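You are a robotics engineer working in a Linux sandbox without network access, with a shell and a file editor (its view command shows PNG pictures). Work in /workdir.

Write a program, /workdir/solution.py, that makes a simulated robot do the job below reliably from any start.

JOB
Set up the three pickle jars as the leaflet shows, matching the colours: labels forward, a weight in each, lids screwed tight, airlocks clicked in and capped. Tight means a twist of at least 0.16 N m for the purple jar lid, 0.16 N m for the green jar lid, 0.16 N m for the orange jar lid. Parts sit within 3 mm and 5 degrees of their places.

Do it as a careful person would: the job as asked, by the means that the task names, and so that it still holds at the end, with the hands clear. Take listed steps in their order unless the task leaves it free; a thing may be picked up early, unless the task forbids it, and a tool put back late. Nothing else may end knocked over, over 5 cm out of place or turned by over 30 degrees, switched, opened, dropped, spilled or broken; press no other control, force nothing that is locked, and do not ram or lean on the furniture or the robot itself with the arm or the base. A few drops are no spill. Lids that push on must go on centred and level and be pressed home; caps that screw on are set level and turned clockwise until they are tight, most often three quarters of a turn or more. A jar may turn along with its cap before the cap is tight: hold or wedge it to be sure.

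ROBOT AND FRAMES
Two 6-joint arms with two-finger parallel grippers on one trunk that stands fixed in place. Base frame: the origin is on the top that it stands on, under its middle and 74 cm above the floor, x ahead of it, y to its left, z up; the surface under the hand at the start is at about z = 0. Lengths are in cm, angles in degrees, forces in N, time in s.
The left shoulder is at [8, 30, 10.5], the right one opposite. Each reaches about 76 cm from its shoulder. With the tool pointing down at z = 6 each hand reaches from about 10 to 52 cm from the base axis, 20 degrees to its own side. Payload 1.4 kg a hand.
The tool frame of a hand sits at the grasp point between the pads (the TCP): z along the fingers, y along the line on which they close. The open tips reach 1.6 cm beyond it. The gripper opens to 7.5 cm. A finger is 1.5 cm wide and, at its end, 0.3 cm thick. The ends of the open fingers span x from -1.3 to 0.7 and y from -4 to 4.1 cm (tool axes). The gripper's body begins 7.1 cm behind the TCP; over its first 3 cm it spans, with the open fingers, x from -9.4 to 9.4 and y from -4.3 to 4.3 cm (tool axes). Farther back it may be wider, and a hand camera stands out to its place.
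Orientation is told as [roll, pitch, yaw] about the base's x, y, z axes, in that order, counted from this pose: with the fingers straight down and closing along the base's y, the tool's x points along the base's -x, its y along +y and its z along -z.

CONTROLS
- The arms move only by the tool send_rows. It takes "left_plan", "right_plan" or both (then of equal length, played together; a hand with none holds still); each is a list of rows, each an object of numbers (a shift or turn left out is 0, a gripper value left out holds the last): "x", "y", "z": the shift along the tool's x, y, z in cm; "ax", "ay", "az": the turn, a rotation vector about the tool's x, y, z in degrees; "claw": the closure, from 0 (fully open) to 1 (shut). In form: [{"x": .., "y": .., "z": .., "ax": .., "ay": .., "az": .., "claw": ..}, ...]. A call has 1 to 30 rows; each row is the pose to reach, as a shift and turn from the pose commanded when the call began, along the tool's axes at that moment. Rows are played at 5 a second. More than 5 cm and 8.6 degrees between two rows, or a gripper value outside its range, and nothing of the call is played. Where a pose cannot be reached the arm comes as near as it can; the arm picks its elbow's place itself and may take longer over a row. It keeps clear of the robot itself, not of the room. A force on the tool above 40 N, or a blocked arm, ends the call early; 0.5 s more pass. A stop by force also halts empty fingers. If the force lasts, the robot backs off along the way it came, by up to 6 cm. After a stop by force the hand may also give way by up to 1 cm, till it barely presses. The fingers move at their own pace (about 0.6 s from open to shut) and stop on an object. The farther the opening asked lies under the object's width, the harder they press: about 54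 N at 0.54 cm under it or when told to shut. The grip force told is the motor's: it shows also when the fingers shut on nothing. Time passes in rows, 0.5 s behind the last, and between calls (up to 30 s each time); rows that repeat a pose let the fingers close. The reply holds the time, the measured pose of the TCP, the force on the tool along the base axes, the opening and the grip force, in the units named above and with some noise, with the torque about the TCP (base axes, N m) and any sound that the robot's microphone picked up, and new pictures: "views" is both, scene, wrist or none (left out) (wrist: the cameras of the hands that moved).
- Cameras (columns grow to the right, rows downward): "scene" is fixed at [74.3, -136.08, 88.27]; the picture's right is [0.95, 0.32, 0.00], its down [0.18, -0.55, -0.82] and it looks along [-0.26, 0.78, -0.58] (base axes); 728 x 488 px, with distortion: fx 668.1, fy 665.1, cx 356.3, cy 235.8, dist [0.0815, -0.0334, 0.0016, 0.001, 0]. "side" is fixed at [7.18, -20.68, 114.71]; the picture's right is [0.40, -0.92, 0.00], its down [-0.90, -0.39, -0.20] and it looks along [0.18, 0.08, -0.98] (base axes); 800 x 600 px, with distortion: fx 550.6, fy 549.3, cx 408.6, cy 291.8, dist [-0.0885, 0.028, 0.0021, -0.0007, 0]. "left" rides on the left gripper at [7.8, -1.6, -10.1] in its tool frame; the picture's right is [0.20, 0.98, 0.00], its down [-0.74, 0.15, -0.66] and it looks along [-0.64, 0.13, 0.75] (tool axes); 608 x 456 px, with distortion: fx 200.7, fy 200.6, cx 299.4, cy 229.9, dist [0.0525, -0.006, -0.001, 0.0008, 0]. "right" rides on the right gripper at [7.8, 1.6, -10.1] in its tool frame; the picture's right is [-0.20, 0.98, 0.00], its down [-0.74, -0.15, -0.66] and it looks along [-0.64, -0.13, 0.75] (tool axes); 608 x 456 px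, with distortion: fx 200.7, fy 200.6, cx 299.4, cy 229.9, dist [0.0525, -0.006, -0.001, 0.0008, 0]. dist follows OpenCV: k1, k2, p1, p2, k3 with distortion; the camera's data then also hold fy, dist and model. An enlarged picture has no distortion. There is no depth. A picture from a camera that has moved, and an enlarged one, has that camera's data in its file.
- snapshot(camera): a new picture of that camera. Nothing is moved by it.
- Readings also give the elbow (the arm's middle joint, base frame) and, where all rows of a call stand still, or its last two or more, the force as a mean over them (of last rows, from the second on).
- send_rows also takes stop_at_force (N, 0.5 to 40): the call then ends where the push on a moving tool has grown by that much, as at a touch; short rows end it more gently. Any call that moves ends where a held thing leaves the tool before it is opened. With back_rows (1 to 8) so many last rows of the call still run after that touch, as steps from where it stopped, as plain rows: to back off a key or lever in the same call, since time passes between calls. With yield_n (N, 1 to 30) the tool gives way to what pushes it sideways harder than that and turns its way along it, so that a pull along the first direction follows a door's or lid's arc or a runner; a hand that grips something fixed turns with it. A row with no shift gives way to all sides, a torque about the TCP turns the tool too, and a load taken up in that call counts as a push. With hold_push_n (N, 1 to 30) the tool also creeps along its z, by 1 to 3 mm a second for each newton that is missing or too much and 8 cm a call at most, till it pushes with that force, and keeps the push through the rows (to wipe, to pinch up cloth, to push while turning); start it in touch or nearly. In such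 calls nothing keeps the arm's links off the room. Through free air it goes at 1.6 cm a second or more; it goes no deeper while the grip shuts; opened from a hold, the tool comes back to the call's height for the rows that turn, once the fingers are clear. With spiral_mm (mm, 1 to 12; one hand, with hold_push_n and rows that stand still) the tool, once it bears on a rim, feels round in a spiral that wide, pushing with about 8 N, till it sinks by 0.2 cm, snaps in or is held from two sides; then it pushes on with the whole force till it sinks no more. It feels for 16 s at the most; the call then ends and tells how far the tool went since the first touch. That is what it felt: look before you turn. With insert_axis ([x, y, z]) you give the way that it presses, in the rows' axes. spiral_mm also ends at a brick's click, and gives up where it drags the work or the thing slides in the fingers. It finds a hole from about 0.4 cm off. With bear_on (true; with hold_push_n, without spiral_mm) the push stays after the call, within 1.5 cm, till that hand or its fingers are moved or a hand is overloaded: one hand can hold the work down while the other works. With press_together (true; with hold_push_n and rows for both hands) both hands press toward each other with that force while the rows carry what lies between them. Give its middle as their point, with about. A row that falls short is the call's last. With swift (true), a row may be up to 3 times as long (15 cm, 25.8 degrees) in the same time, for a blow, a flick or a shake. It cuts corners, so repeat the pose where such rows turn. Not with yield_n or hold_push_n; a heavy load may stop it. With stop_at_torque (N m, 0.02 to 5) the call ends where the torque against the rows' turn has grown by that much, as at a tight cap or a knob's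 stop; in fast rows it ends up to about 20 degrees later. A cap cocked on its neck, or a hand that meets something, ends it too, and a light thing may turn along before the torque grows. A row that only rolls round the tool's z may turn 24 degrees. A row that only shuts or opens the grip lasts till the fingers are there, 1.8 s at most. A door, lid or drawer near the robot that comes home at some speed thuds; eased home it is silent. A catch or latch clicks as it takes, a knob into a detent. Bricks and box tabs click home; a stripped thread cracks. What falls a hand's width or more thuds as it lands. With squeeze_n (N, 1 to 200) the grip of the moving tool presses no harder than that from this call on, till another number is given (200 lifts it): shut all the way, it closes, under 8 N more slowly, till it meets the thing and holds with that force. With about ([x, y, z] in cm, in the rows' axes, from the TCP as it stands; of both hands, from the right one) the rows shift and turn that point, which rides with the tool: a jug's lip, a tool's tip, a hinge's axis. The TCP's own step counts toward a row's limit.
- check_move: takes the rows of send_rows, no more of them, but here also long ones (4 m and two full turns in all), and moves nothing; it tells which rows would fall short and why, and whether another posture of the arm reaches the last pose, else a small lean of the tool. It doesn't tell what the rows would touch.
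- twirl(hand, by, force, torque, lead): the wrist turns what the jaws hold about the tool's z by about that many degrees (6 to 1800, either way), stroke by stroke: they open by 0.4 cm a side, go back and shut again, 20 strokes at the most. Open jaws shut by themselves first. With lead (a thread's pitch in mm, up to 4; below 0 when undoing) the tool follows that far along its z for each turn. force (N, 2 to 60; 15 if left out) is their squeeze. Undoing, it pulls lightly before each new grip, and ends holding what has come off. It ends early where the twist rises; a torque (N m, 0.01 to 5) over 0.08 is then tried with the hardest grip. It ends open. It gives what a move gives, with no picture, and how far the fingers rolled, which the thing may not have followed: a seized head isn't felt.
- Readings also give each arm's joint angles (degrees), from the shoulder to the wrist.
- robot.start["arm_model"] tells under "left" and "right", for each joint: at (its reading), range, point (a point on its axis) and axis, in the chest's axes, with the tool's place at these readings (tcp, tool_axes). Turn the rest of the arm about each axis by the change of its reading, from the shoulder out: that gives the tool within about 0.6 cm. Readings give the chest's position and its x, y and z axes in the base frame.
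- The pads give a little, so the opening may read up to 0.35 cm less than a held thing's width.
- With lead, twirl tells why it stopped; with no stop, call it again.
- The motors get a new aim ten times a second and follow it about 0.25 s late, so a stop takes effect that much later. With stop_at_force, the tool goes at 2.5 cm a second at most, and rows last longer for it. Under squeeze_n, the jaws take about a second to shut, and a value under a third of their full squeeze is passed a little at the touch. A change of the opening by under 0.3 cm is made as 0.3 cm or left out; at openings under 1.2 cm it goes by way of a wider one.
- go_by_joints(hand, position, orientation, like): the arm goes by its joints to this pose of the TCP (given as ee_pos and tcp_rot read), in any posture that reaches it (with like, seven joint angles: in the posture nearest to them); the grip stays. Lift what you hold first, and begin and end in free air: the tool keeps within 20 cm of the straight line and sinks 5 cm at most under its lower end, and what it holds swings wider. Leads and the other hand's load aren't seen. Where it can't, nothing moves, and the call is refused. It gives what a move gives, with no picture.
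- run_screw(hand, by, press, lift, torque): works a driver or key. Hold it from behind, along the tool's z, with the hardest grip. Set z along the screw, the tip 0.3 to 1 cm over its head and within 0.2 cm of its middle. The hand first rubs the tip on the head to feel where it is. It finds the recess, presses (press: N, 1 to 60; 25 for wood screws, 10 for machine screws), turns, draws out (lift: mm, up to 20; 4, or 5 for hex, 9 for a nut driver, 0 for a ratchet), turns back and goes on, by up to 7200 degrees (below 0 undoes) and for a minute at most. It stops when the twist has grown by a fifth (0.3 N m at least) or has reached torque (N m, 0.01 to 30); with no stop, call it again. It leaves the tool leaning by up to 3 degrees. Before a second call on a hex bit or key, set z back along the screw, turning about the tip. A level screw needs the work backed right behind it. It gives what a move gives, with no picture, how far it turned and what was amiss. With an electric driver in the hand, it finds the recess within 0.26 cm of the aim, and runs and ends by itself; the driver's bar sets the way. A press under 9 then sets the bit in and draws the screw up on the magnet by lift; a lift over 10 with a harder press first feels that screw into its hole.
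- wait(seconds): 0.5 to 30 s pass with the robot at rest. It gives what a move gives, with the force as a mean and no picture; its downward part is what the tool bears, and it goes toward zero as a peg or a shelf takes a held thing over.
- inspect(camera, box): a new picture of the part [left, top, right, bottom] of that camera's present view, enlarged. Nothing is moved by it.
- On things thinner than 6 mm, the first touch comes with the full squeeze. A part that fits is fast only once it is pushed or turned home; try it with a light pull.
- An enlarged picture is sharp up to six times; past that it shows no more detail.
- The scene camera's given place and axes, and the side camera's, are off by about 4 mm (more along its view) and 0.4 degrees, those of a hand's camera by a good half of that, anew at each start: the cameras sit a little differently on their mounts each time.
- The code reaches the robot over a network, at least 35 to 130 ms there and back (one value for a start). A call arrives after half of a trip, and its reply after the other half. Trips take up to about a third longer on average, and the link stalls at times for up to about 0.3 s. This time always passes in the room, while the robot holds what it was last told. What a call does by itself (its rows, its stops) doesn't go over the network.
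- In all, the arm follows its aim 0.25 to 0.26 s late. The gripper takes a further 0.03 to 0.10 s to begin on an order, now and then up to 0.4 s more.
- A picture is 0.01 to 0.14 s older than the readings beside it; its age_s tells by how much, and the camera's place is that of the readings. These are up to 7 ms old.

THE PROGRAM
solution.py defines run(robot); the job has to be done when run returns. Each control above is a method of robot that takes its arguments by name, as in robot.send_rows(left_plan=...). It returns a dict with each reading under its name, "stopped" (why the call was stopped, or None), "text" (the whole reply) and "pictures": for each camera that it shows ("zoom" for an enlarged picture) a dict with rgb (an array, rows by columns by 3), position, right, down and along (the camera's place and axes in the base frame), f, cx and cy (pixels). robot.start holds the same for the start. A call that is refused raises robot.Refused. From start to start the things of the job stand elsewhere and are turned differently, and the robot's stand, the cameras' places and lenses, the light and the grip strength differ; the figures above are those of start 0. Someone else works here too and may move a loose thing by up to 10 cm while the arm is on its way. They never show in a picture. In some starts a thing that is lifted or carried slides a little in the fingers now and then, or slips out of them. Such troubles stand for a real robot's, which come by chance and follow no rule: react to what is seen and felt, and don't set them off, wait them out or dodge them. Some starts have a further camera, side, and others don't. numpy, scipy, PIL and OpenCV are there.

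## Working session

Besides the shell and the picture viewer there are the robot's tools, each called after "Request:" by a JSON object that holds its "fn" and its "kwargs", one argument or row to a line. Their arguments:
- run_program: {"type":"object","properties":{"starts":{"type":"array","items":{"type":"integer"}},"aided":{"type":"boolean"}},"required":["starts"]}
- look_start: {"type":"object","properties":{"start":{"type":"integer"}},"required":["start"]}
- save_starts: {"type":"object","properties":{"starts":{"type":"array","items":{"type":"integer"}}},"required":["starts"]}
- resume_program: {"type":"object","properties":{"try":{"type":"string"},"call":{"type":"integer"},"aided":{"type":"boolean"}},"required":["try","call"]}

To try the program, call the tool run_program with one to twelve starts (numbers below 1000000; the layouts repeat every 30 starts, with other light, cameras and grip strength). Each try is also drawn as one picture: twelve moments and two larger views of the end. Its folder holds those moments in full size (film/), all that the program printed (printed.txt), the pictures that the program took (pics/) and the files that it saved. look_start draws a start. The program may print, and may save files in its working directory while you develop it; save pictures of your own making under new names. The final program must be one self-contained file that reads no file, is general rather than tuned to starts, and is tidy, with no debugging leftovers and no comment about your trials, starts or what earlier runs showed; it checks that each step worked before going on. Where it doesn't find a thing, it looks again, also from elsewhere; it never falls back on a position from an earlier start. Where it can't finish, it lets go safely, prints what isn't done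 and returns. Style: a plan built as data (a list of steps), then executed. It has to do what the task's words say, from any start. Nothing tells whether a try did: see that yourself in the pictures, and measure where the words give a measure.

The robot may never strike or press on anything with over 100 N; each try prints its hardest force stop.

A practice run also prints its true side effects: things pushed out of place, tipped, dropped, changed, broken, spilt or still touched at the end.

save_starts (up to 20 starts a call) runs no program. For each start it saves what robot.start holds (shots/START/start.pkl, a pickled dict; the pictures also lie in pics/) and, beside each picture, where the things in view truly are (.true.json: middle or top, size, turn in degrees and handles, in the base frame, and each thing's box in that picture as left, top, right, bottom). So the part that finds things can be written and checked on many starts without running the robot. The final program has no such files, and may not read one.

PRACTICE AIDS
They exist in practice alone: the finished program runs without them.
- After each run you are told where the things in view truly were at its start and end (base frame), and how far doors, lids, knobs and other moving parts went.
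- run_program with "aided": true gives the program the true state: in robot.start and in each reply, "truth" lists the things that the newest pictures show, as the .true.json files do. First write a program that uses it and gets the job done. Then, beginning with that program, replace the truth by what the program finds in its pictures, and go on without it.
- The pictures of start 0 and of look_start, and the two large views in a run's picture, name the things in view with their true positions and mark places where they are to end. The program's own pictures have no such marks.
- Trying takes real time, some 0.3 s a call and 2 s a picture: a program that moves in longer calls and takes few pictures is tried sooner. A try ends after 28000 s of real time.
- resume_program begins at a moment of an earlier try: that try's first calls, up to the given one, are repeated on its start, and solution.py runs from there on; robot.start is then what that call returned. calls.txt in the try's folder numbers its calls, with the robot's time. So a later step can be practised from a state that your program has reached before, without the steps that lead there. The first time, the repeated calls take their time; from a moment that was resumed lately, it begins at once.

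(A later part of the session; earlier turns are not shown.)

```bash
cd /workdir && cat src/j_handling.py && sed -n 1,260p src/g_planning.py
```

```text
# ---------------------------------------------------------------- taking things up and bringing them somewhere

SQUEEZE = {'jar': 50, 'weight': 40, 'lid': 40, 'airlock': 40, 'cap': 20, 'stand': 40}
TIPPING = {'jar': 0, 'weight': 48, 'lid': 15, 'cap': 15}  # a lean from which a part safely drops onto its foot


class Handler(Finder):
    def __init__(self, robot):
        super().__init__(robot)
        self.under_way = []  # things for which others are being cleared away

    def among(self, things):
        """For each arm, the solids that it has to keep clear of among these things."""
        return {arm: self.solids(arm, things) for arm in self.arms.values()}

    def rests(self, thing, others, tilt=None):
        """Poses, by spot and yaw, amid the things and so on the table, at the spots where a thing has room."""
        amid = cv2.convexHull(np.float32([other.middle[:2] for other in self.things] + [base[:2] for base in BASES.values()]))
        spots = np.array([spot for spot in grid(np.arange(8, 70, 4), np.arange(-72, 72, 4))
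                          if cv2.pointPolygonTest(amid, tuple(spot), True) > 0])
        poses = resting(thing, spots, np.arange(0, 360, 30.0), tilt)
        room = room_round(thing, poses, ROBOT_SOLIDS + solids_of(others + self.homes))
        return poses[np.argsort(-room.max(1))[:max(12, (room.max(1) > 3.5).sum())]]

    def next_move(self, thing, goals, extras, others):
        """The next move that brings a thing nearer to one of the goals among these other things, or None."""
        return cheapest_move(thing, goals, extras, self.rests(thing, others), self.among(others))

    def bring(self, thing, goals, extras):
        """Take a thing up so that it can go to one of the goals. Returns the move that has begun."""
        for _ in range(30):
            self.review(thing)
            if thing.kind == 'jar' and not thing.upset:
                self.read_label(thing)
            move = self.next_move(thing, goals, extras, self.besides(thing))
            if move is None:
                self.get_at(thing, goals, extras)
            elif self.pick(thing, move):
                if move.final:
                    return move
                self.put_down(move.arm, move.end[None])
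        raise Trouble(f'the {thing} could not be taken up')

    def shift(self, thing, goals, extras=0.0):
        """Put a thing on the table at one of the goals."""
        move = self.bring(thing, goals, np.reshape(extras, (-1, 1)))
        self.put_down(move.arm, move.end[None])

    def approach(self, arm, thing, hover, opening):
        """Go to a pose over a thing and measure it. Returns its pose, or None if it lies otherwise than planned."""
        self.engage(arm)
        arm.set_opening(opening)
        self.travel(arm, hover)
        return self.sight(arm, thing, 1.0)

    def sight(self, arm, thing, doubt):
        """The pose of a thing under the hand, or None if it lies otherwise than was thought."""
        before = thing.pose @ frame(thing.shape.middle * Z)
        seen = self.measure(arm, thing, doubt)
        if seen is None:
            arm.shunned.append(arm.tool)
            self.lose(thing)
        change = between(before, thing.pose @ frame(thing.shape.middle * Z))
        if norm(change[:3]) < 1.0 and norm(change[3:]) < 6:
            return None if thing.labels.argmax() else seen
        thing.labels = 0.5 * thing.labels
        return None

    def take(self, arm, thing, pose, grasp, squeeze):
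        """Come down on a thing that lies at this pose, and shut the fingers on it."""
        arm.settle(moved(pose @ grasp, 0.5 * Z), 0.4)
        arm.settle(pose @ grasp, 0.15)
        arm.grip(thing, squeeze, width_for(thing, grasp))
        arm.held, arm.hold = thing, np.linalg.inv(arm.tool) @ pose
        arm.hold[1, 3] -= place(arm.hold @ grasp @ frame(Z))[1]
        arm.first_hold = arm.hold

    def pick(self, thing, move):
        """Take a thing and lift it. False if that has to be planned anew."""
        arm, rise = move.arm, rise_for(thing, move.grasp)
        thing.pose = move.start
        seen = self.approach(arm, thing, moved(move.tools[0], rise), opening_for(thing, move.grasp))
        if seen is None:
            return False
        with contextlib.suppress(Trouble):
            arm.settle(moved(seen @ move.grasp, rise), 0.2)
        seen = self.sight(arm, thing, 0.5)
        if seen is None:
            return False
        lying = thing.pose
        with arm.trying(lying @ move.grasp):
            self.take(arm, thing, seen, move.grasp, SQUEEZE[thing.kind])
        arm.withdraw(3 * Z)
        self.measure_held(arm)
        shift, turn = slide(arm.first_hold, arm.hold)
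        if shift > 1.0 or turn > 12:
            if thing.points(lying)[:, 2].min() > RACK_TOP - 0.5:
                self.set_aside(arm)
            else:
                self.touch_down(arm, lying)
        return arm.held is not None

    def easiest(self, arm, ends, extras=0.0):
        """Of these poses, the one to which the arm best brings its load as that sits in the fingers."""
        grasp = np.linalg.inv(arm.hold)
        tools, solids, opening = ends @ grasp, self.solids(arm), opening_for(arm.held, grasp)
        costs = extras + hardship(arm, tools, opening, solids, 0.1) + 0.3 * hardship(arm, moved(tools, 3 * Z), opening, solids, 0.1)
        if not np.isfinite(costs.min()):
            raise Askew(f'the {arm.held} sits too askew in the fingers')
        return ends[costs.argmin()]

    def carry(self, arm, ends, height, extras=0.0):
        """Bring the load to a height over the easiest of these poses, which is returned."""
        end = self.easiest(arm, ends, extras)
        self.travel(arm, moved(end @ np.linalg.inv(arm.hold), height * Z))
        self.measure_held(arm)
        return self.easiest(arm, end[None])

    def lower(self, arm, pose, height, tolerance):
        """Bring the load to a height over a pose close by."""
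        arm.settle(moved(pose @ np.linalg.inv(arm.hold), height * Z), tolerance)

    def let_go(self, arm):
        arm.check_load()
        thing = arm.held
        thing.pose, arm.held = arm.load, None
        arm.release(min(FULLY_OPEN, arm.opening + (0.75 if thing.kind == 'weight' else 1.65)))
        arm.withdraw(rise_for(thing, np.linalg.inv(arm.hold)))

    def put_down(self, arm, ends, extras=0.0):
        try:
            end = self.carry(arm, ends, 3, extras)
        except Askew:
            arm.hold = arm.first_hold
            end = self.easiest(arm, ends, extras)
            self.travel(arm, moved(end @ np.linalg.inv(arm.hold), 4 * Z))
        self.touch_down(arm, end)

    def touch_down(self, arm, end):
        """Lower the load until it rests on the table at about this pose, and let it go."""
        thing = arm.held
        with contextlib.suppress(Trouble):
            self.lower(arm, end, 0.7, 0.25)
        arm.check_load()
        arm.press(2)
        self.let_go(arm)
        tips = thing.kind in ROUND and 12 < lean(end) < 60
        thing.pose = frame(place(end) * [1, 1, 0]) if tips else end
        self.sight(arm, thing, 1.0)

    def set_aside(self, arm):
        """Put the load down at a free spot close by."""
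        thing = arm.held
        rests = self.rests(thing, self.besides(thing)).reshape(-1, 4, 4)
        room = room_round(thing, rests, self.solids(arm))
        self.put_down(arm, rests, np.where(room < 0.5, np.inf, 3 * ramp(room, 3.5, 0) + 0.03 * norm(place(rests) - place(arm.tool))))

    def set_upright(self):
        """Turn the parts that have fallen over back onto their feet; those on their heads by way of their sides."""
        for thing in self.things * 2:
            if thing.upset:
                tilt = 90 if lean(thing.pose) > 150 else TIPPING[thing.kind]
                rests = self.rests(thing, self.besides(thing), tilt).reshape(-1, 4, 4)
                self.shift(thing, rests, 0.03 * norm(place(rests) - thing.middle))

    def recover(self):
        """After trouble, get both hands empty and clear of things."""
        for arm in self.arms.values():
            arm.take(self.robot.wait(seconds=0.5))
            if arm.has_lost_load:
                self.forget(arm.held)
                arm.held = None
            elif arm.gripping and not arm.held and arm.opening > 0.5:
                arm.set_opening(arm.opening + 1.6)
            self.rise(arm)
            if arm.held:
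                self.measure_held(arm)
                self.set_aside(arm)

    def get_at(self, thing, goals, extras):
        """Drag a thing that cannot be taken up where it lies, or clear away something that is in the way."""
        ends = np.array([thing.middle, place(goals[0])])
        near = sorted((other for other in self.besides(thing, *self.under_way) if other.loose),
                      key=lambda other: min(solid.distance(ends).min() for solid in other.solids()))
        for away in [[]] + [[other] for other in near[:5]] + [near[:count] for count in (2, 3, 5, len(near))]:
            others = self.besides(thing, *away)
            action = away and self.next_move(thing, goals, extras, others) or cheapest_drag(thing, self.among(others))
            if action:
                return self.clear_for(thing, action, away) if away else self.drag(thing, action)
        self.forget(thing)
        raise Trouble(f'the {thing} is out of reach')

    def clear_for(self, thing, action, blockers):
        """Set aside the one of the blockers that is most in the way of an action."""
        arm, tools = action.arm, action.tools
        needed = np.concatenate([carried(tools, hand_balls(arm.hand, FULLY_OPEN)), arm_balls(arm.hand, backward(arm.hand, tools))], 1)
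        needed = np.vstack([*needed, as_balls(thing.points())])
        blocker = min(blockers, key=lambda other: clearance(needed, other.solids(), 20))
        rests = self.rests(blocker, self.besides(blocker)).reshape(-1, 4, 4)
        gaps = np.array([clearance(needed, blocker.solids(rest), 6) for rest in rests])
        if blocker.kind == 'stand':
            gaps[rests[:, :3, 0] @ self.homes[0].pose[:3, 0] < 0.2] = 0
        self.under_way.append(thing)
        try:
            self.shift(blocker, rests, np.where(gaps < 2, np.inf, 6 - gaps + 0.03 * norm(place(rests) - blocker.middle)))
        finally:
            self.under_way.pop()

    def drag(self, thing, drag):
        arm = drag.arm
        seen = self.approach(arm, thing, drag.tools[1], 0)
        if seen is None:
            return
        hook = moved(drag.hook, thing.middle * [1, 1, 0] + (place(seen) - place(thing.pose)))
        arm.settle(moved(hook, 0.6 * Z), 0.3)
        arm.press(2)
        arm.move(moved(arm.tool, drag.pull), 0.3, **arm.pushing(2))
        arm.withdraw(4 * Z)
        for pose in moved(thing.pose, np.outer((1, 0.5, 0), drag.gain)):
            thing.pose = pose
            if self.measure(arm, thing, 1.5) is not None:
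                return
        self.lose(thing)


# ---------------------------------------------------------------- planning

AZIMUTHS = np.arange(0, 360, 10.0)
REGRASP_COST = 3.0
NECK_Z = 8.5
RISE = {'jar': 7.0, 'weight': 4.5, 'lid': 4.0, 'airlock': 4.5, 'cap': 4.0, 'stand': 4.0}
PLAY = {'jar': 1.9, 'weight': 2.0, 'lid': 1.7, 'airlock': 1.55, 'cap': 1.65, 'stand': 1.8}  # between open fingers
# Tilted more than this, a hand gives way sideways under a push, sees its load edge-on, and has no room in a jar's neck.
FITTING_TILTS = {'weight': (20, 25), 'lid': (10, 30), 'cap': (15, 30)}
# The z at which the fingers take a part that has fallen over: from the side of its top, and of its foot.
UPSET_GRIP_Z = {'jar': (4.2, 4.2), 'weight': (0.45, 0.45), 'lid': (1.1, 0.6), 'cap': (1.1, 0.3)}
# If need be, a jar is taken higher up, close under its shoulder, and the stand nearer to an end.
GRIP_SHIFTS = {'jar': [1.3 * Z], 'stand': np.outer((-6, -3, 3, 6), X)}
# Where a finger hooks a thing to drag it: how far behind its middle, how high, and how far the tip goes beyond.
HOOKS = {'weight': (0.7, 2.45, 1.0), 'lid': (0.97, 2.4, 1.0), 'airlock': (0.5, 2.9, 1.8), 'cap': (1.88, 1.6, 1.0)}


def grasps(thing):
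    """The tool poses that can hold a thing, in the thing's frame, and how little each is liked."""
    if thing.upset:
        tilts, rolls = grid(np.r_[23:162:4], (0, 180)).T
        pads = frame(np.outer(np.where(tilts < 90, *UPSET_GRIP_Z[thing.kind]), Z)) @ facing(180, tilts, rolls)
        liking = np.zeros(len(pads))
    else:
        if thing.kind == 'airlock':
            azimuths, tilts, rolls = grid((180,), np.r_[19:162:7], (0, 180)).T
        else:
            sides = {'jar': (0, 90, 180, 270), 'stand': (0, 180)}.get(thing.kind, (0,))
            azimuths, tilts, rolls = grid(sides, np.r_[5 if thing.kind == 'weight' else -20:46:5, 48, 51], (0,)).T
        liking = 0.025 * np.abs(tilts - {'jar': 20, 'weight': 25, 'airlock': 70}.get(thing.kind, 15))
        liking += 8 * (tilts < 10) * (thing.kind == 'jar')
        shifts = np.array([0 * Z, *GRIP_SHIFTS.get(thing.kind, ())])
        pads = spread(frame(thing.shape.grip_z * Z) @ facing(azimuths, tilts, rolls), shifts)
        liking = np.add.outer(3.5 * np.sqrt(norm(shifts)), liking).ravel()
    if thing.kind == 'jar' and not thing.upset:  # by its round neck, if no pair of faces will do
        necks = frame(NECK_Z * Z) @ facing(*grid(np.r_[0:360:12], (-5, 0, 5)).T)
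        pads, liking = np.concatenate([pads, necks]), np.r_[liking, np.full(len(necks), 14)]
    if thing.kind == 'airlock' or thing.kind == 'cap' and thing.upset:
        azimuths, rolls = grid(np.r_[135:226:15], (-90, 90)).T
        pads = np.concatenate([pads, frame(thing.shape.middle * Z) @ facing(azimuths, 90, rolls)])
        liking = np.r_[liking, 5 + 0.025 * np.abs(azimuths - 180)]
    return pads @ frame(-Z), liking


def pad_z(grasp):
    return place(grasp @ frame(Z))[..., 2]


def width_for(thing, grasp):
    """A thing's width between the pads. These may also hold it from end to end, a weight by its disc, a jar by its neck."""
    endwise = np.abs(grasp[..., 2, 1]) > 0.7
    by_disc, by_neck = (thing.kind == 'weight') & (pad_z(grasp) < 1), (thing.kind == 'jar') & (pad_z(grasp) > 7.5)
    return np.select([endwise, by_disc, by_neck], [2 * thing.shape.middle, 3.8, 5.0], thing.shape.grip_width)


def rise_for(thing, grasp):
    """The shift that takes the fingers from a grasp to over the thing."""
    spared = 1.3 * np.maximum(pad_z(grasp) - thing.shape.grip_z, 0) * (thing.kind == 'jar')
    return np.multiply.outer(RISE[thing.kind] - spared, Z)


def opening_for(thing, grasp):
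    return np.minimum(width_for(thing, grasp) + PLAY[thing.kind], FULLY_OPEN)


def fitting_costs(thing):
    """The extra cost of each grasp for fitting a part. In the hand, a jar is measured by its label."""
    holds, _ = grasps(thing)
    if thing.kind in FITTING_TILTS:
        tilts = np.degrees(np.arcsin(holds[:, 0, 2]))
        return 0.4 * np.abs(tilts - np.clip(tilts, *FITTING_TILTS[thing.kind]))
    return (12 * (holds[:, 1, 0] > -0.3) + 30 * (pad_z(holds) > 7.5)) * (thing.kind == 'jar')


def likenesses(thing, pose):
    """The pose and those that look the same."""
    if thing.kind in ('jar', 'stand'):
        return pose[None]
    if not 45 < lean(pose) < 135:
        return pose @ spin(Z, AZIMUTHS)
    return pose @ spin(Z, bearing(pose[2, :2]) + np.arange(-24, 25, 6))


def resting(thing, spots, yaws, tilt=None):
    """The poses, by spot and yaw, of a thing that leans so (by default: about as now) with its middle over the spots."""
    if tilt is None:
        tilt = min(thing.shape.tilts, key=lambda tilt: abs(tilt - lean(thing.pose)))
    return frame(np.pad(spots, ((0, 0), (0, 1)))[:, None], np.outer(yaws, Z)) @ stance(thing.kind, tilt)


def as_balls(points):
    return np.concatenate([points, np.zeros(points.shape[:-1] + (1,))], -1)


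def room_round(thing, poses, solids):
    return clearance(as_balls(apply(poses, thing.points(np.eye(4)))), solids)


def hardship(arm, tools, opening, solids, least=0.35, easy=2.0):
    """How awkward each tool pose is: 0 with room all round, infinite out of reach or nearer than least to anything."""
    stack = tools.reshape(-1, 4, 4)
    if not len(stack):
        return np.zeros(0)
    joints = arm.calibration.joints(arm.hand, stack)
    room = np.minimum(joints - JOINT_LOW, JOINT_HIGH - joints).min(-1)
    cost = np.where(room > min(14 * least, 5), 1.5 * ramp(room, 15, 0) + np.abs(joints[:, 4:]) @ [0.005, 0.003], np.inf)
    for shunned in arm.shunned:
        apart, turn = norm(place(stack) - place(shunned)), norm(stack[:, :3, :3] - shunned[:3, :3]).max(1)
        cost += 2 * (apart < 8) * ramp(turn, 0.5, 0) + 5 * (apart < 0.8) * ramp(turn, 0.7, 0.3)
    able = np.flatnonzero(np.isfinite(cost))
    for some in np.array_split(able, 1 + len(able) // 400) if len(able) else ():
        gap = least_gap(arm, stack[some], joints[some], opening, solids, None, easy)
        cost[some] += np.where(gap < least, np.inf, 4 * ramp(gap, easy, 0) ** 2)
    return cost.reshape(tools.shape[:-2])


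def least_gap(arm, tools, joints, opening, solids, load, enough):
    """The gap that arm, hand and load leave. The fingertips may come closer to the table than the rest."""
    own = hand_balls(arm.hand, opening)
    hand = carried(tools, own if load is None else np.vstack([own, as_balls(load)]))
    balls = np.concatenate([hand, arm_balls(arm.hand, joints)], 1)
    over_table = balls[..., 2] - balls[..., 3]
    over_table[:, np.flatnonzero(own[:, 2] > 0)] *= 3
    from_upper_arm = apply(np.linalg.inv(links(arm.hand, joints)[0]), hand[..., :3])
    from_upper_arm[..., 2] -= np.clip(from_upper_arm[..., 2], 0, UPPER_ARM)
    return np.min([clearance(balls, solids, enough), over_table.min(1),
                   (norm(from_upper_arm) - hand[..., 3] - 4.5).min(1)], 0)


def grasp_costs(arm, thing, poses, solids):
    """How awkward it is to come down on a thing at each of these poses with each grasp."""
    holds, liking = grasps(thing)
    tools = poses[:, None] @ holds
    cost = np.zeros(tools.shape[:2]) + liking + (0 if arm.calibrated else 1.5)
    wide, shut = opening_for(thing, holds), width_for(thing, holds)
    rises = np.broadcast_to(rise_for(thing, holds), place(tools).shape)
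    for share, openings, weight in ((0, wide, 0.9), (1, wide, 0.3), (0.5, wide, 0.3), (0, shut, 0.1)):
        for opening in np.unique(openings):
            able = np.isfinite(cost) & (openings == opening)
            cost[able] += weight * hardship(arm, moved(tools[able], share * rises[able]), opening, solids)
    return cost


def placing_costs(arm, thing, poses, solids):
    """The same for bringing the thing there, which takes room for the thing itself."""
    room = room_round(thing, poses, solids)
    return grasp_costs(arm, thing, poses, solids) + np.where(room < 0.3, np.inf, 3 * ramp(room, 3.5, 0))[:, None]


def taking_cost(thing, solids):
    return min(grasp_costs(arm, thing, likenesses(thing, thing.pose), solids[arm]).min() for arm in solids)


def onward_costs(thing, rests, parking, ending):
    """For each resting pose, the cost of going on from it or from one that looks the same."""
    onward = np.min([(parking[arm] + ending[arm].min(0)).min(1) for arm in parking], 0).reshape(rests.shape[:2])
    if thing.kind in ROUND and abs(thing.pose[2, 2]) > 0.9:
        onward[:] = onward.min(1, keepdims=True)
    return onward.ravel()


@dataclass
class Move:
    """Taking a thing up at one pose and bringing it to another."""
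    arm: Arm
    start: np.ndarray
    grasp: np.ndarray
    end: np.ndarray
    cost: float  # of this move and of those that have to follow
    final: bool

    @property
    def tools(self):
        return np.array([self.start, self.end]) @ self.grasp


def cheapest_move(thing, goals, extras, rests, solids):
    """The first move of the easiest way to one of the goals, by way of up to two resting poses; or None.

    There are extra costs by goal and grasp, and each arm has its own solids.
    """
    holds, _ = grasps(thing)
    starts = likenesses(thing, thing.pose)
    taking = {arm: grasp_costs(arm, thing, starts, solids[arm]) for arm in solids}
    if not any(np.isfinite(costs).any() for costs in taking.values()):
        return None

    def best(ends, costs, final):
        totals = {arm: taking[arm].min(0) + costs[arm].min(0) for arm in solids}
        arm = min(solids, key=lambda arm: totals[arm].min())
        hold = totals[arm].argmin()
        return Move(arm, starts[taking[arm][:, hold].argmin()], holds[hold], ends[costs[arm][:, hold].argmin()],
                    totals[arm][hold], final)

    ending = {arm: placing_costs(arm, thing, goals, solids[arm]) + extras for arm in solids}
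    move = best(goals, ending, True)
    least = sum(min(costs.min() for costs in both.values()) for both in (taking, ending))
    if move.cost > least + REGRASP_COST and len(rests):
        parking = {arm: placing_costs(arm, thing, rests.reshape(-1, 4, 4), solids[arm]) for arm in solids}
        for _ in range(2):
            onward = onward_costs(thing, rests, parking, ending) + REGRASP_COST
            ending = {arm: parking[arm] + onward[:, None] for arm in solids}
            move = min(move, best(rests.reshape(-1, 4, 4), ending, False), key=lambda move: move.cost)
    return move if np.isfinite(move.cost) else None


@dataclass
class Drag:
    """Pulling a thing along the table with the back of a shut finger."""
    arm: Arm
    hook: np.ndarray  # the tool's pose, counted from the spot under the thing's middle
    pull: np.ndarray  # the finger's way in one stroke
    gain: np.ndarray  # the thing's way in one stroke
    tools: np.ndarray  # on the thing, raised over it, and along the stroke
    cost: float


def hooks(thing, heading):
    """Tool poses that hook a thing's far edge or bear on its top, counted from the spot under its middle.

    With them come their costs, and the finger's and the thing's way in one stroke.
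    """
    behind, height, beyond = HOOKS[thing.kind]
    out = spin(Z, heading)[:3, 0]
    contact, pull, gain = behind * out, -4 * out, -3.3 * out
    if thing.kind == 'airlock':
        axis = unit(thing.pose[:3, 2] * [1, 1, 0])
        if abs(axis @ out) > 0.85:
            contact, beyond = axis * (3.35 if axis @ out > 0 else -1.05), 1.0
        else:
            contact, pull, gain = contact + axis, -3 * out, -1.7 * unit(out - axis * (axis @ out))
    tilts, rolls, hooked = grid((50, 56, 62, 66, 70, 73), (-90, 90), (1, 0)).T
    offsets = np.outer(np.sign(rolls) * (0.3 + 0.115 * beyond * hooked), Y) + np.outer(beyond * hooked - 1.6, Z)
    tools = frame(np.outer(hooked, contact) + height * Z) @ facing(heading, tilts, rolls) @ frame(offsets)
    return tools, 0.03 * tilts + 8 * (1 - hooked), pull, gain


def cheapest_drag(thing, solids):
    """The first stroke of the easiest drag toward a place where the thing can be taken up; or None."""
    if thing.kind not in HOOKS or thing.upset or np.isfinite(taking_cost(thing, solids)):
        return None
    drags, spot = [], thing.middle * [1, 1, 0]
    for arm, turn in itertools.product(solids, range(-60, 61, 10)):
        way = spot - BASES[arm.hand]
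        choices, costs, pull, gain = hooks(thing, bearing(way) + turn)
        tools = moved(choices[:, None], spot + 0.4 * Z + np.outer((0, 0, 0.5, 1), pull))
        tools[:, 1] = turned(tools[:, 1], np.degrees(3.1) * np.cross(way, Z) / norm(way) ** 2, BASES[arm.hand])
        raised = [solid.at(frame(1.8 * Z)) for solid in solids[arm]]  # the stretched arm sags
        costs += hardship(arm, tools, 0, raised, least=0.2) @ [1, 0.3, 0.15, 0.15]
        if np.isfinite(costs.min()):
            poses = moved(thing.pose, np.outer(np.arange(1, 9), gain))
            margin = np.clip(room_round(thing, thing.pose, solids[arm]), 0.3, 1.2)  # ribbed rims that touch may cling
            free = np.minimum.accumulate(room_round(thing, poses, solids[arm])) > margin
            taking = [grasp_costs(arm, thing, likenesses(thing, pose), solids[arm]).min() for pose in poses[free]]
            nearer = norm(way) - norm(way + gain)
            onward = np.min(taking + np.arange(len(taking)), initial=30 - 3 * nearer if free[0] and nearer > 0.5 else np.inf)
            drags.append(Drag(arm, choices[costs.argmin()], pull, gain, tools[costs.argmin()], costs.min() + onward))
    return min((drag for drag in drags if np.isfinite(drag.cost)), key=lambda drag: drag.cost, default=None)
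```

```bash
cd /workdir && cat src/i_finder.py | sed -n 1,293p; sed -n 107,135p src/e_finding.py; sed -n 1,66p src/e_finding.py
```

```text
# ---------------------------------------------------------------- finding the things

# A weight may pass for a cap, but no cap for a weight; so the weight is tried first.
WANTED = [(kind, colour) for kind in ('lid', 'airlock', 'jar') for colour in COLOURS] + 3 * [('weight', None), ('cap', None)]
# The sets of pieces that tell a part from others of its colour, and how well one set and the whole have to fit.
TELLING = {'jar': ([[0, 1, 2]], 0.36), 'weight': ([[1]], 0.42), 'lid': ([[2], [3]], 0.45),
           'airlock': ([[0, 1, 2, 3]], 0.4), 'cap': ([[1], [2]], 0.48)}


def table_spots(step):
    """Spots of the table's plane about as far out as the arms reach."""
    spots = grid(np.arange(-4, 95, step), np.arange(-115, 115, step), (0,))
    return spots[np.min([norm(spots - base) for base in BASES.values()], 0) < 88]


def spots_round(middle, reach, step):
    return middle * [1, 1, 0] + grid(*2 * [np.arange(-reach, reach + 0.01, step)], (0,))


class Finder(Bench):
    def __init__(self, robot):
        super().__init__(robot)
        self.cameras = [FixedCamera(robot, name) for name in ('side', 'scene') if name in robot.start['pictures']]
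        self.pockets = {}  # each colour's x along the rack
        self.homes = []  # the stand as it was first seen, if it has been
        self.lost = []  # things as they were last thought to be, before they were dropped or found to be gone

    def missing(self):
        return list(collections.Counter(WANTED) - collections.Counter((thing.kind, thing.colour) for thing in self.things))

    def seat(self, kind, colour):
        return self.calibration.rack() @ frame([self.pockets[colour], 0, SHAPES[kind].seat])

    def is_over(self, point, colour, reach):
        """Whether a point lies within this reach of a pocket's axis."""
        return norm((point - place(self.seat('jar', colour)))[:2]) < reach

    def fitted(self, kind, colour):
        return next((thing for thing in self.find(kind) if thing.pocket == colour), None)

    def was_lost(self, kind):
        """Whether a part of this kind has gone astray, so that it may lie anyhow."""
        return kind in PARTS and any(old.kind == kind for old in self.lost)

    def on_table(self, kind, spots, tilts=None):
        """The poses in which a thing may lie at those of the spots that are free; once lost, on top of the rack too."""
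        if self.was_lost(kind):
            over_rack = (np.abs(to_local(self.calibration.rack(), spots))[:, :2] < (15, 4.5)).all(1)
            spots = spots + np.outer(over_rack, RACK_TOP * Z)
        taken = ROBOT_SOLIDS + self.bounds + solids_of(self.things)
        return spread(stances(kind, tilts), spots[clearance(as_balls(spots[:, None] + Z), taken, 2.0) > 0.8])

    def places(self, kind):
        """The poses among which a thing is sought."""
        spots, rack = table_spots({'rack': 2, 'leaflet': 3, 'stand': 1.5}.get(kind, 0.8)), place(self.calibration.rack())
        if kind == 'rack':
            return spread(stances(kind), spots[(spots[:, 0] > 10) & (norm(spots) < 80)])
        poses = self.on_table(kind, spots[norm(spots - rack) < 70])
        if kind == 'leaflet':
            return poses[(norm(place(poses) - rack) > 20) & ((unit(place(poses) - rack) * poses[:, :3, 1]).sum(1) > 0.75)]
        return poses

    def seek_large(self, kind, eyes):
        """Find the rack, the leaflet or the stand. True if it is known now."""
        if self.find(kind):
            return True
        thing = Thing(kind, None, np.eye(4))
        fits = [locate(self.view(eye, thing), thing, self.places(kind), 8, 5 if kind == 'leaflet' else 3) for eye in eyes]
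        found = best_of(found for found in fits if found and found.quality > SEEN[kind] + 0.1 and found.in_sight > 0.45)
        if not found:
            return False
        thing.pose = found.pose
        self.things.append(thing)
        if kind == 'rack':
            self.calibration.state[-3:] = *place(thing.pose)[:2], bearing(thing.pose[:3, 0])
        elif kind == 'stand':
            self.homes = self.homes or [Thing(kind, None, thing.pose)]
            thing.pose = swung(thing.pose, 180 * (thing.pose[:3, 0] @ self.homes[0].pose[:3, 0] < 0))
        return True

    def identify(self, eye, colour, spot):
        """Enlarge a spot. Returns the part of this colour (None: white) that it shows most likely, and the merit of that."""
        view = self.view(eye, Thing('cap', None, frame(spot)), spot + grid((-4.5, 4.5), (-4.5, 4.5), (0, 9 if colour else 2)))
        choices = [(None, -1)]
        for kind in dict.fromkeys(kind for kind, wanted in WANTED if wanted == colour):
            for tilt in SHAPES[kind].tilts[:None if self.was_lost(kind) else 1]:
                thing = Thing(kind, colour, frame(spot))
                found = self.locate_near(view, thing, spot, tilt)
                if found and found.in_sight > 0.45:
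                    thing.pose = moved(found.pose, max(0, -thing.points(found.pose)[:, 2].min()) * Z)
                    if kind == 'jar':
                        note_labels(view, thing, found)
                    choices.append((thing, self.merit(thing, found)))
            if max(merit for _, merit in choices) > 0.05:
                break
        return max(choices, key=lambda choice: choice[1])

    def let_downs(self, thing):
        """How often a part like this has been thought to lie here, and was then missed."""
        return sum(old.kind == thing.kind and norm(old.middle - thing.middle) < 2 and old.upset == thing.upset for old in self.lost)

    def merit(self, thing, found):
        """How convincing a fit of a part is: above 0 if it will do."""
        pieces, least = TELLING[thing.kind]
        merit = (found.quality + np.take(found.by_piece, pieces).mean(1).max()) / 2 - least - 0.1 * thing.upset
        return min(merit, merit * ramp(found.in_sight, 0.4, 0.75)) - 0.06 * self.let_downs(thing)

    def pocket_spots(self):
        """The middles of the pockets that are thought to be empty."""
        spots = apply(self.calibration.rack(), np.outer(POCKETS, X))
        return [spot for spot in spots if all(norm((thing.middle - spot)[:2]) > 2.5 for thing in self.things if thing.kind in PARTS)]

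    def locate_near(self, view, thing, spot, tilt):
        """The best fit of a part that rests near a spot, on the table or in the pocket there; or None."""
        count = 3 if thing.kind in ROUND and tilt % 180 == 0 else 6
        pocket = next((pocket for pocket in self.pocket_spots() if norm(pocket - spot) < 2.5), None)
        outside = None
        if pocket is None or self.was_lost(thing.kind):
            outside = locate(view, thing, self.on_table(thing.kind, spots_round(spot, 4, 0.4), [tilt]), count, 1.0)
        if pocket is None:
            return outside
        poses = stances(thing.kind, (0, 25, 50, 180) if thing.kind == 'airlock' else [tilt])
        poses = spread(poses, spots_round(pocket, 0.5 if thing.kind == 'jar' else 2.5, 0.5) + POCKET_FLOOR * Z)
        on_tip = frame(spots_round(pocket, 1.3, 1.3) + POCKET_FLOOR * Z) if thing.kind == 'airlock' else ()
        return best_of([outside, locate(view, thing, poses, count, 1.0), *(fit_resting(view, thing, pose, 0.6) for pose in on_tip)])

    def candidates(self, eye):
        """Give the parts, with their merits, that this eye sees where one of the missing ones may be."""
        tried = []
        for kind, colour in self.missing():
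            if (kind, colour) not in self.missing():
                continue
            sought = Thing(kind, colour, np.eye(4))
            view = self.view(eye, sought)
            if colour is None:
                view.screens += [thing.points() for thing in self.find('stand') + ([] if self.was_lost(kind) else self.find('rack'))]
            poses = likely_poses(view, sought, self.places(kind), 3 if colour else 8, 5)
            pockets = [spot for spot in self.pocket_spots() if view.shows(view.pixel(spot)) and eye in self.cameras]
            for spot in [place(pose @ frame(sought.shape.middle * Z)) * [1, 1, 0] for pose in poses] + pockets:
                if (kind, colour) in self.missing() and not any(old == colour and norm(at - spot) < 2.5 for old, at in tried):
                    tried.append((colour, spot))
                    yield self.identify(eye, colour, spot)

    def is_new(self, thing):
        """Whether a part is one of the missing ones, and at a free place."""
        others = self.bounds + solids_of(self.besides(*self.find('rack')))
        return (thing.kind, thing.colour) in self.missing() and clearance(as_balls(thing.middle), others) > 0.5

    def lies_oddly(self, thing):
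        """Whether a part has fallen over, or onto the rack."""
        return thing.upset or self.was_lost(thing.kind) and thing.points()[:, 2].min() > POCKET_FLOOR / 2

    def seek_parts(self, eyes, checked):
        """Find those of the missing parts that these eyes see; go closer to doubtful ones, and note the spots checked."""
        doubtful = []
        for eye in eyes:
            for thing, merit in self.candidates(eye):
                if merit > 0.12 and self.is_new(thing) and not self.lies_oddly(thing):
                    self.things.append(thing)
                elif merit > -0.1:
                    doubtful.append((thing, merit))
        for thing, merit in sorted(doubtful, key=lambda choice: -choice[1]):
            spot = thing.middle * [1, 1, 0]
            looks = sum(norm(spot - old) < 2.5 for old in checked)
            if self.is_new(thing) and looks < (3 if merit > -0.03 else 1):
                checked.append(spot)
                self.allow_for_missing()
                with contextlib.suppress(Trouble):
                    arm = self.arm_for(spot)
                    self.engage(arm)
                    self.face(arm, thing.middle, 14, bearing(spot - BASES[arm.hand]) + (0, 70, -70)[looks], 15)
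                    thing, merit = self.identify(arm, thing.colour, spot)
                if merit > 0 and self.is_new(thing):
                    self.things.append(thing)

    def allow_for_missing(self):
        """Keep the arms above the parts that may be anywhere."""
        height = max(({'jar': 9.6, 'airlock': 7.6}.get(kind, 2.5) for kind, _ in self.missing()), default=0)
        self.unseen = [block(200, 200, 0, height)] if height else []

    def eyes(self):
        return self.cameras + [arm for arm in self.arms.values() if arm.calibrated]

    def poses_to_search_from(self):
        """Move the arms to one pose after another, and give the eyes that have a new view each time."""
        yield self.eyes()
        for hand, outward in itertools.product(('right', 'left'), (-15, -45, PARKING)):
            with contextlib.suppress(Trouble):
                self.rise(self.arms[hand])
                self.park(self.arms[hand], outward)
                yield self.eyes()
        for arm in (self.arms['right'], self.arms['left']):
            for distance, heading in itertools.product((45, 22, 65), range(-60, 91, 30)):
                spot = BASES[arm.hand] * [1, 1, 0] + distance * spin(Z, heading if arm.hand == 'right' else -heading)[:3, 0]
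                if clearance(as_balls(spot + Z), self.walls + solids_of(self.find('leaflet'))) > 3:
                    with contextlib.suppress(Trouble):
                        self.engage(arm)
                        self.face(arm, spot, 22, tilt=10)
                        yield [arm]

    def search(self):
        """Look from ever new places until no part is missing."""
        checked = []
        for eyes in self.poses_to_search_from():
            self.seek_large('stand', eyes)
            self.seek_parts(eyes, checked)
            self.allow_for_missing()
            if not self.missing():
                return self.fence_in()
        self.unseen = []
        raise NotFound('not found: ' + ', '.join(str(Thing(*wanted, None)) for wanted in self.missing()))

    def find_parts(self):
        """Find all parts, and settle the bounds of the work round them."""
        self.search()
        self.bounds = self.walls

    def forget(self, thing):
        self.things.remove(thing)
        self.lost.append(thing)

    def lose(self, thing):
        self.forget(thing)
        raise Trouble(f'the {thing} is no longer where it was')

    def review(self, *exempt):
        """Check with the fixed cameras that the loose things are where they were."""
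        unchecked = [thing for thing in self.besides(*exempt) if thing.loose and not self.let_downs(thing)]
        for camera in self.cameras:
            view = camera.look() if unchecked else None
            for thing in unchecked[:]:
                view.screens = self.screens(thing)
                if view.shows(view.pixel(thing.points())).all() and view.hides(thing.points()).mean() < 0.1:
                    poses = spread(thing.pose[None], spots_round(0 * Z, 0.8, 0.4))
                    if contrasts(view, likeness(view, thing), thing.kind, poses).max() > 0.2:
                        unchecked.remove(thing)
                    elif all(self.measure(eye, thing) is None for eye in self.cameras):
                        self.lose(thing)

    def read_label(self, jar):
        """Turn a jar's frame so that its label is in front."""
        def sure():
            return np.ptp(np.sort(jar.labels)[-2:]) > 0.6

        for camera in self.cameras:
            if not sure():
                self.measure(camera, jar, 0.5)
        arm = self.arm_for(jar.middle)
        azimuths = bearing(jar.pose[:3, 1]) + 90 * np.arange(4)
        for face in np.argsort(np.abs(wrapped(azimuths - bearing(jar.middle - BASES[arm.hand])))):
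            if not sure() and jar.labels[face] > -0.7:
                with contextlib.suppress(Trouble):
                    self.engage(arm)
                    self.face(arm, jar.middle, 10, azimuths[face], 25)
                    self.measure(arm, jar)
        face = np.argmax(jar.labels)
        jar.pose, jar.labels = jar.pose @ FACES[face], np.roll(jar.labels, -face)

    def align(self, camera):
        """Correct a fixed camera's pose, so that it sees the rack where the arm does."""
        rack, = self.find('rack')
        view = self.view(camera, rack, rack.points() + 3 * np.sign(rack.points() - rack.middle))
        leeway = freedom(rack.pose, place(camera.pose), camera.pose[:3, :3], [0.6, 0.6, 0.7], [0.4] * 3)
        found = fit(view, rack, rack.pose, leeway, search_reaches(3 * view.focal[0] / view.depth(rack.middle)))
        if found.quality > SEEN['rack'] and found.in_sight > 0.3:
            camera.pose = rack.pose @ np.linalg.inv(found.pose) @ camera.pose

    def read_rack(self):
        """Turn the rack's frame so that its labels are in front, and tell the pockets by their colours."""
        rack, = self.find('rack')
        leaflet, = self.find('leaflet')
        labels = np.zeros((2, 3, 3))
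        likelier = 180 * ((leaflet.middle - rack.middle) @ rack.pose[:3, 1] < 0)
        for along, side in itertools.product((0, -8, 8), (likelier, likelier + 180)):
            with contextlib.suppress(Trouble):
                arm = self.arm_for(place(rack.pose @ spin(Z, side) @ frame(-40 * Y)))
                self.engage(arm)
                self.face(arm, place(rack.pose @ spin(Z, side) @ frame([along, -4.5, 1])), 12, bearing(rack.pose[:3, 1]) + side)
                seen = self.sight_rack(arm)
                labels += rack_labels(self.view(arm, rack), rack.pose if seen is None else seen)
            labelled = labels[..., :2].max(1).sum(1)  # by purple and green alone, as bare wood may pass for orange
            face = labelled.argmax()
            (best, order), (second, _), *_ = sorted(
                ((labels[face, range(3), order].sum(), order) for order in itertools.permutations(range(3))), reverse=True)
            if min(np.ptp(labelled), best - second) > 0.2:
                self.calibration.state[-1] += 180 * face
                rack.pose = self.calibration.rack()
                self.pockets = {COLOURS[colour]: x for colour, x in zip(order, POCKETS)}
                return
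        raise Trouble("the rack's labels cannot be made out")



def slide(hold, later):
    """How far a thing has slid and turned at the pads from one hold to another."""
    change = between(frame(Z), later @ np.linalg.inv(hold) @ frame(Z))
    return norm(change[:3]), norm(change[3:])


def fit_held(view, thing, tool, hold, first_hold):
    """Fit a thing that may have slid and turned between the pads."""
    pads = tool @ frame(Z)

    def fit_from(pose, play, reaches):
        leeway = freedom(pose, place(pads), tool[:3, :3], [0.3 * play, 0.15, 0.3 * play], [0.4, 3.0 * play, 0.4])
        return fit(view, thing, pose, leeway, reaches)

    slides = grid(np.linspace(-1.2, 1.2, 9), (0,), np.linspace(-1.2, 1.2, 9), (0,), np.linspace(-30, 30, 13), (0,))
    poses = pads @ frame(slides[:, :3], slides[:, 3:]) @ frame(-Z) @ hold
    unmoved = fit_from(tool @ hold, 1, (20, 10, 6, 4))
    starts = [*moved(tool @ first_hold, np.outer((0, -0.7, -2), Z)), *likely_poses(view, thing, poses, 3, 0.4)]
    others = [fit_from(pose, 2, (48, 32, 20, 10, 6, 4)) for pose in starts]

    def merit(found):
        shift, turn = slide(first_hold, np.linalg.inv(tool) @ found.pose)
        return found.quality * ramp(found.in_sight, 0, unmoved.in_sight + 1e-9) + 0.03 * (found is unmoved) - 0.03 * shift - 0.005 * turn

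    return max([unmoved, *others], key=merit)


# ---------------------------------------------------------------- finding things in pictures

def stances(kind, tilts=None):
    """The poses in which a thing leans so (by default: as usual) with its middle over the origin."""
    shape, step = SHAPES[kind], 15.0 if kind in PARTS else 5.0
    return np.concatenate([spin(Z, np.arange(0, 360 if tilt % 180 else shape.period, step)) @ stance(kind, tilt)
                           for tilt in tilts or shape.tilts[:1]])


@functools.cache
def probes(kind):
    """Points inside the part of a thing that has its colour, and points round that part."""
    shape = SHAPES[kind]
    pieces = [points for points, look in shape.pieces if look == shape.pieces[0][1]]
    inner = np.vstack([points - 0.35 * np.clip(points - points.mean(0), -1, 1) for points in pieces])
    whole = np.vstack(pieces)
    x, y, _ = np.abs(whole).max(0) + 1.0
    if kind == 'leaflet':
        inner = apply(BOARD @ frame([0, 0, 15.2], 90 * X), border(19.5, 13.7))
        outer = apply(BOARD @ frame([0, 0, 15.2], 90 * X), border(23, 17.2))
    elif kind in ('rack', 'stand'):
        outer = border(x, y) + 0.8 * Z
    else:
        outer = rings(*((x * (1.2 if kind == 'jar' else 1), z) for z in np.quantile(whole[:, 2], (0.2, 0.6))))[::3]
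    return np.random.default_rng(0).permutation(inner)[:56], outer


def border(half_x, half_y):
    """Points round a level rectangle."""
    along = np.linspace(-1, 1, 10)
    return np.vstack([grid(along, (-1, 1), (0,)), grid((-1, 1), along, (0,))]) * [half_x, half_y, 0]


def likeness(view, thing):
    """A picture of how much the pixels look like the thing; nothing where they are screened."""
    if thing.kind in ('weight', 'cap', 'leaflet'):
        image = 1.5 * np.log((view.image * np.float32([1, 1.05, 1.2])).min(-1) + 20)  # they are a warm white
    elif (thing.kind, thing.colour) == ('airlock', 'orange'):  # wood in the shade has its hue, but is duller
        image = tint(view.image, thing.colour) * np.ptp(view.image, axis=-1) / 110
    else:
        image = tint(view.image, thing.colour or 'wood', faint=thing.kind == 'airlock')
    for screen in view.screens:
        hull = view.hull(screen)
        if len(hull) > 2:
            cv2.fillConvexPoly(image, np.clip(view.pixel(hull), -9999, 9999).round().astype(np.int32), np.nan)
    return np.pad(image, 1, constant_values=np.nan)


def contrasts(view, image, kind, poses, step=1):
    """For each pose, by how much more a likeness picture holds inside the thing than round it."""
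    def values(points):
        points = apply(poses, points[::step])
        pixels = np.where(view.depth(points)[..., None] > 1, view.pixel(points), -1)
        x, y = np.moveaxis(np.clip(pixels.round() + 1, 0, view.size + 1).astype(int), -1, 0)
        return np.sort(image[y, x], -1)

    def share(values, part):
        return np.take_along_axis(values, (part * np.isfinite(values).sum(-1, keepdims=True)).astype(int), -1)[..., 0]

    inner, outer = map(values, probes(kind))
    inside = np.mean([share(inner, part) for part in (0.05, 0.15, 0.3, 0.5, 0.7)], 0)
    outside = np.mean([share(outer, part) for part in (0.3, 0.45, 0.6, 0.75, 0.85)], 0)
    in_sight = np.isfinite(inner).mean(-1) * np.isfinite(outer).mean(-1)
    return np.nan_to_num((inside - outside) * ramp(in_sight, 0.1, 1) ** 0.4)
```

```bash
cd /workdir && cat dev/sub.py && sed -n 1,30p src/a_geometry.py && sed -n 260,344p src/g_planning.py && cat dev/mockjob.py
```

```text
def sub(f,a,b):
    f='/workdir/src/'+f if '/' not in f else f
    s=open(f).read(); assert s.count(a)==1,(f,a,s.count(a)); open(f,'w').write(s.replace(a,b))
"""Set up three pickle jars in their rack: jars, weights, lids, airlocks, caps.

Lengths are in cm and angles in degrees. A pose is a 4 x 4 matrix in the base
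frame; most functions also take stacks of poses.
"""
import collections
import contextlib
import functools
import itertools
import math
from dataclasses import dataclass, field

import cv2
import numpy as np
from scipy.spatial import ConvexHull
from scipy.spatial.transform import Rotation

X, Y, Z = np.eye(3)


class Trouble(Exception):
    """A step did not go as it should; the text says how."""


class NotFound(Trouble):
    """A whole search has not turned up all the parts."""


class Slipped(Trouble):
    """The fingers have lost their load."""

def within_limits(arm, tools):
    """The poses, or those near them that the arm can take."""
    joints = np.clip(arm.calibration.joints(arm.hand, tools, JOINT_LOW[2] + 3), JOINT_LOW + 3, JOINT_HIGH - 3)
    return arm.calibration.tool(arm.hand, forward(arm.hand, joints))


def sweep(arm, start, end, parts):
    """Poses between two, swinging round the arm's base and about the vertical, so that a load stays upright."""
    ends = moved(np.array([start, end]), -BASES[arm.hand])
    headings = bearing(place(ends))
    ends = spin(-Z, headings) @ ends
    twists = wrapped(bearing(ends[:, :3, 1]) - 90)
    first, last = spin(-Z, twists) @ frame(-place(ends)) @ ends
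    share = np.c_[1 - parts, parts]
    tools = frame(share @ place(ends), np.outer(share @ twists, Z)) @ first @ frame(turn=np.outer(parts, between(first, last)[3:]))
    return moved(spin(Z, share @ headings) @ tools, BASES[arm.hand])


def leg(arm, start, end):
    """Poses from one to another: in a sweep if there is a load and the joints allow, else straight by the joints."""
    first, last = backward(arm.hand, start), backward(arm.hand, end)
    count = math.ceil(max(np.abs(last - first).max() / 5, norm(place(end) - place(start)) / 2, 1))
    for _ in range(2):
        parts = np.linspace(0, 1, count + 1)
        tools = forward(arm.hand, np.linspace(first, last, count + 1))
        if arm.held:
            swept = sweep(arm, start, end, parts)
            joints = arm.calibration.joints(arm.hand, swept[1:-1])
            if ((joints > JOINT_LOW + 2) & (joints < JOINT_HIGH - 2)).all() and (np.abs(np.diff(joints, axis=0)) < 20).all():
                tools = swept
        steps = between(tools[:-1], tools[1:])
        count = math.ceil(count * max(norm(steps[:, :3]).max() / 2.8, norm(steps[:, 3:]).max() / 7, 1))
    return tools[1:]


def route(arm, goal, solids, random):
    """The best of several ways from where the tool is to a goal, or None."""
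    start = arm.tool
    load = arm.held.points(arm.hold) if arm.held else None

    def gaps(tools):
        return least_gap(arm, tools, backward(arm.hand, tools), arm.opening, solids, load, 3.0)

    def rate(*stops):
        """By how much a way through these poses comes too near to anything, its cost, and its poses."""
        tools = np.concatenate([leg(arm, *pair) for pair in zip(stops, stops[1:])])
        gap = gaps(tools)
        if gap.min() < min(0.8, end_gaps.min() - 0.2) or (gap < 0).sum() > 2:
            return np.inf, np.inf, tools
        cost = 0.03 * len(tools) + 0.5 * (ramp(gap, 3, 0) ** 2).sum()
        if arm.held:
            leaning = lean(tools @ arm.hold).max() - lean(ends @ arm.hold).max()
            cost += 0.1 * place(tools)[:, 2].max() + 0.05 * leaning
            if arm.held.kind == 'jar' and leaning > 12:
                return np.inf, np.inf, tools
        wanted = np.minimum(1.5, (end_gaps + 0.25 * norm(place(tools)[:, None] - place(ends))).min(1) - 0.15)
        return np.maximum(wanted - gap, 0).sum(), cost, tools

    def above(tool, z):
        return within_limits(arm, moved(tool, max(0, z - place(tool)[2]) * Z))

    def beside(tool):
        tilted = tool @ spin(Y, 0 if arm.held and arm.held.kind == 'jar' else random.normal(0, 8))
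        return within_limits(arm, moved(swung(tilted, random.normal(0, 15)), random.normal(3 * Z, random.uniform(2, 8))))

    ends = np.array([start, goal])
    end_gaps, height = gaps(ends), place(ends)[:, 2].max()
    ways = [rate(start, goal)] + [rate(start, above(start, height + more), above(goal, height + more), goal)
                                  for more in (0.5, 3, 6, 10, 15, 22)]
    trees = [[[start]], [[goal]]]  # the clear ways that have been found from either end
    for count in range(600):
        if min(way[0] for way in ways) <= 0.01 * count:
            break
        own, others = trees[count % 2], trees[1 - count % 2]
        path = own[random.integers(len(own))]
        path = path + [beside(path[-1])]
        if rate(*path[-2:])[0] < 0.1 + 0.005 * count:
            own.append(path)
            stops = path + others[random.integers(len(others))][::-1]
            ways.append(rate(*(stops[::-1] if count % 2 else stops)))
    _, cost, tools = min(ways, key=lambda way: 10 * way[0] + way[1])
    return tools if np.isfinite(cost) else None


import sys,time; sys.path.insert(0,'/workdir/dev')
from harness import *
from jars import *
import mock, common, jars
BIG=pickle.load(open('/workdir/dev/big.pkl','rb'))
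YAWS=pickle.load(open('/workdir/dev/yaws.pkl','rb'))
def true_things(i):
    th=[]
    for j in [i]+([i+30] if i<10 else []):
      for t in common.truth(j):
        if (YAWS.get((i,t['name']),t['yaw'])-t['yaw'])%180==90: t=dict(t,yaw=YAWS[i,t['name']])
        x=from_truth(t)
        if x.kind=='leaflet': continue
        if not any(o.kind==x.kind and o.colour==x.colour and norm(o.middle-x.middle)<1 for o in th): th.append(x)
    return th
class MockJob(Job):
    def say(s,*a): print(*a,file=s.out,flush=True)
    def measure(s,arm,thing,doubt=1.0): return thing.pose
    def measure_held(s,arm): return True
    def sight_rack(s,arm): return s.calibration.rack()
    def review(s,*a): pass
    def search(s): pass
    def seek_large(s,*a): return True
    def read_label(s,jar): return 0
    def confirm(s,*a): pass
    def off_centre(s,arm,w): return place(w.pose),None
    def find_cocked(s,*a): return None
    def neck_offset(s,*a): return None
    def under_lid(s,colour):
        w=s.fitted('weight',colour); arm=s.arm_for(w.middle); s.engage(arm); out=[]
        for turn in (-50,50):
            s.face(arm,w.middle,7,bearing(w.middle-BASES[arm.hand])+turn,40); out.append(to_local(w.pose,place(arm.camera)).round(0))
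        s.say('   under',arm.hand,*out); s.checked=getattr(s,'checked',0)+1
        return 0.3*(s.checked==2)
    def sink(s,arm,seat): super().sink(arm,seat); return True
    def pick(s,thing,move):
        s.say('   pick',thing,move.arm.hand,'cost %.1f'%move.cost,'final' if move.final else 'via',thing.middle,'->',place(move.end),'tilts',180-lean(move.tools)); s.picks+=1; s.worst=max(s.worst,move.cost)
        return super().pick(thing,move)
    def drag(s,thing,drag):
        s.say('   drag',thing,drag.arm.hand,'cost %.1f'%drag.cost,thing.middle,drag.gain); s.drags+=1
        return super().drag(thing,drag)
    def clear_for(s,thing,action,blockers):
        s.say('   clear for',thing,[str(b) for b in blockers]); s.clears+=1
        return super().clear_for(thing,action,blockers)
    def stroke(s,arm,lid,point):
        t=super().stroke(arm,lid,point); s.say('   stroke',arm.hand,len(t)*5,'tilt %.0f'%(180-lean(t[0]))); s.short=min(s.short,len(t)*5); return t
    def attempt(s,action):
        def act():
            try: return action()
            except Trouble as e: s.say('   !!',e); s.troubles.append(str(e)); raise
        s.say(getattr(action,'func',action).__name__,getattr(action,'args',''),'calls',s.robot.calls,'cpu %.0f'%(time.process_time()-s.t0))
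        return super().attempt(act)
def grip(arm,thing,squeeze,width=None): arm.set_opening(width or thing.shape.grip_width)
def bear(arm,most): arm.snaps+=1
ofollow=Arm.follow
def follow(arm,tools,**o):
    if 'stop_at_torque' in o:
        arm.k=getattr(arm,'k',0)+1
        if arm.k%4 in(3,0): return 'torque'
    return ofollow(arm,tools,**o)
Arm.squeeze=lambda arm,force: None
Arm.grip=grip; Arm.bear_down=bear; Arm.follow=follow
def setup(i,out=sys.stdout):
    R=mock.Mock(i); B=MockJob(R); B.picks=B.drags=B.clears=B.worst=0; B.short=999; B.out=out; B.troubles=[]; B.t0=time.process_time()
    B.things=true_things(i); d=BIG[i]; cam='scene' if i in(24,) else 'side'
    rack=d[cam].pose; leaf=max((d.get((c,'leaflet')) for c in('side','scene') if d.get((c,'leaflet'))),key=lambda f:f.quality).pose
    if (place(leaf)-place(rack))@rack[:3,1]<0: rack=rack@spin(Z,180)
    B.calibration.state[-3:]=*place(rack)[:2],bearing(rack[:3,0]); B.things+=[Thing('rack',None,B.calibration.rack()),Thing('leaflet',None,leaf)]
    if not B.find('stand') and d.get((cam,'stand')): B.things.append(Thing('stand',None,d[cam,'stand'].pose))
    B.pockets=dict(zip(COLOURS,POCKETS)); B.homes=[Thing('stand',None,t.pose) for t in B.find('stand')]; B.fence_in(); B.bounds=B.walls; return R,B
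def one(i):
    with open(f'/tmp/mock{i}.txt','w') as out:
        try:
            R,B=setup(i,out); miss=B.missing()
            for kind,colour in miss: B.things.append(Thing(kind,colour,resting(Thing(kind,colour,np.eye(4)),np.array([[20.+7*len(B.missing()),-45]]),[0])[0,0]))
            B.engage(B.arms['right'])
            with contextlib.redirect_stdout(out): ok=B.execute(B.plan())
            r=f'{i} {"ok" if ok else "FAIL"} missing {len(miss)} calls {R.calls} rows {R.rows} cpu {time.process_time()-B.t0:.0f} picks {B.picks} drags {B.drags} clears {B.clears} worst {B.worst:.1f} stroke {B.short} left {B.arms["left"].calibrated} {B.troubles[:3]}'
        except Exception as e:
            import traceback; traceback.print_exc(file=out); r=f'{i} EXC {e!r}'
    print(r,flush=True)
if __name__=='__main__':
    from multiprocessing import Pool
    ids=[int(a) for a in sys.argv[1:]] or range(30)
    with Pool(2) as p: list(p.imap_unordered(one,ids))
```

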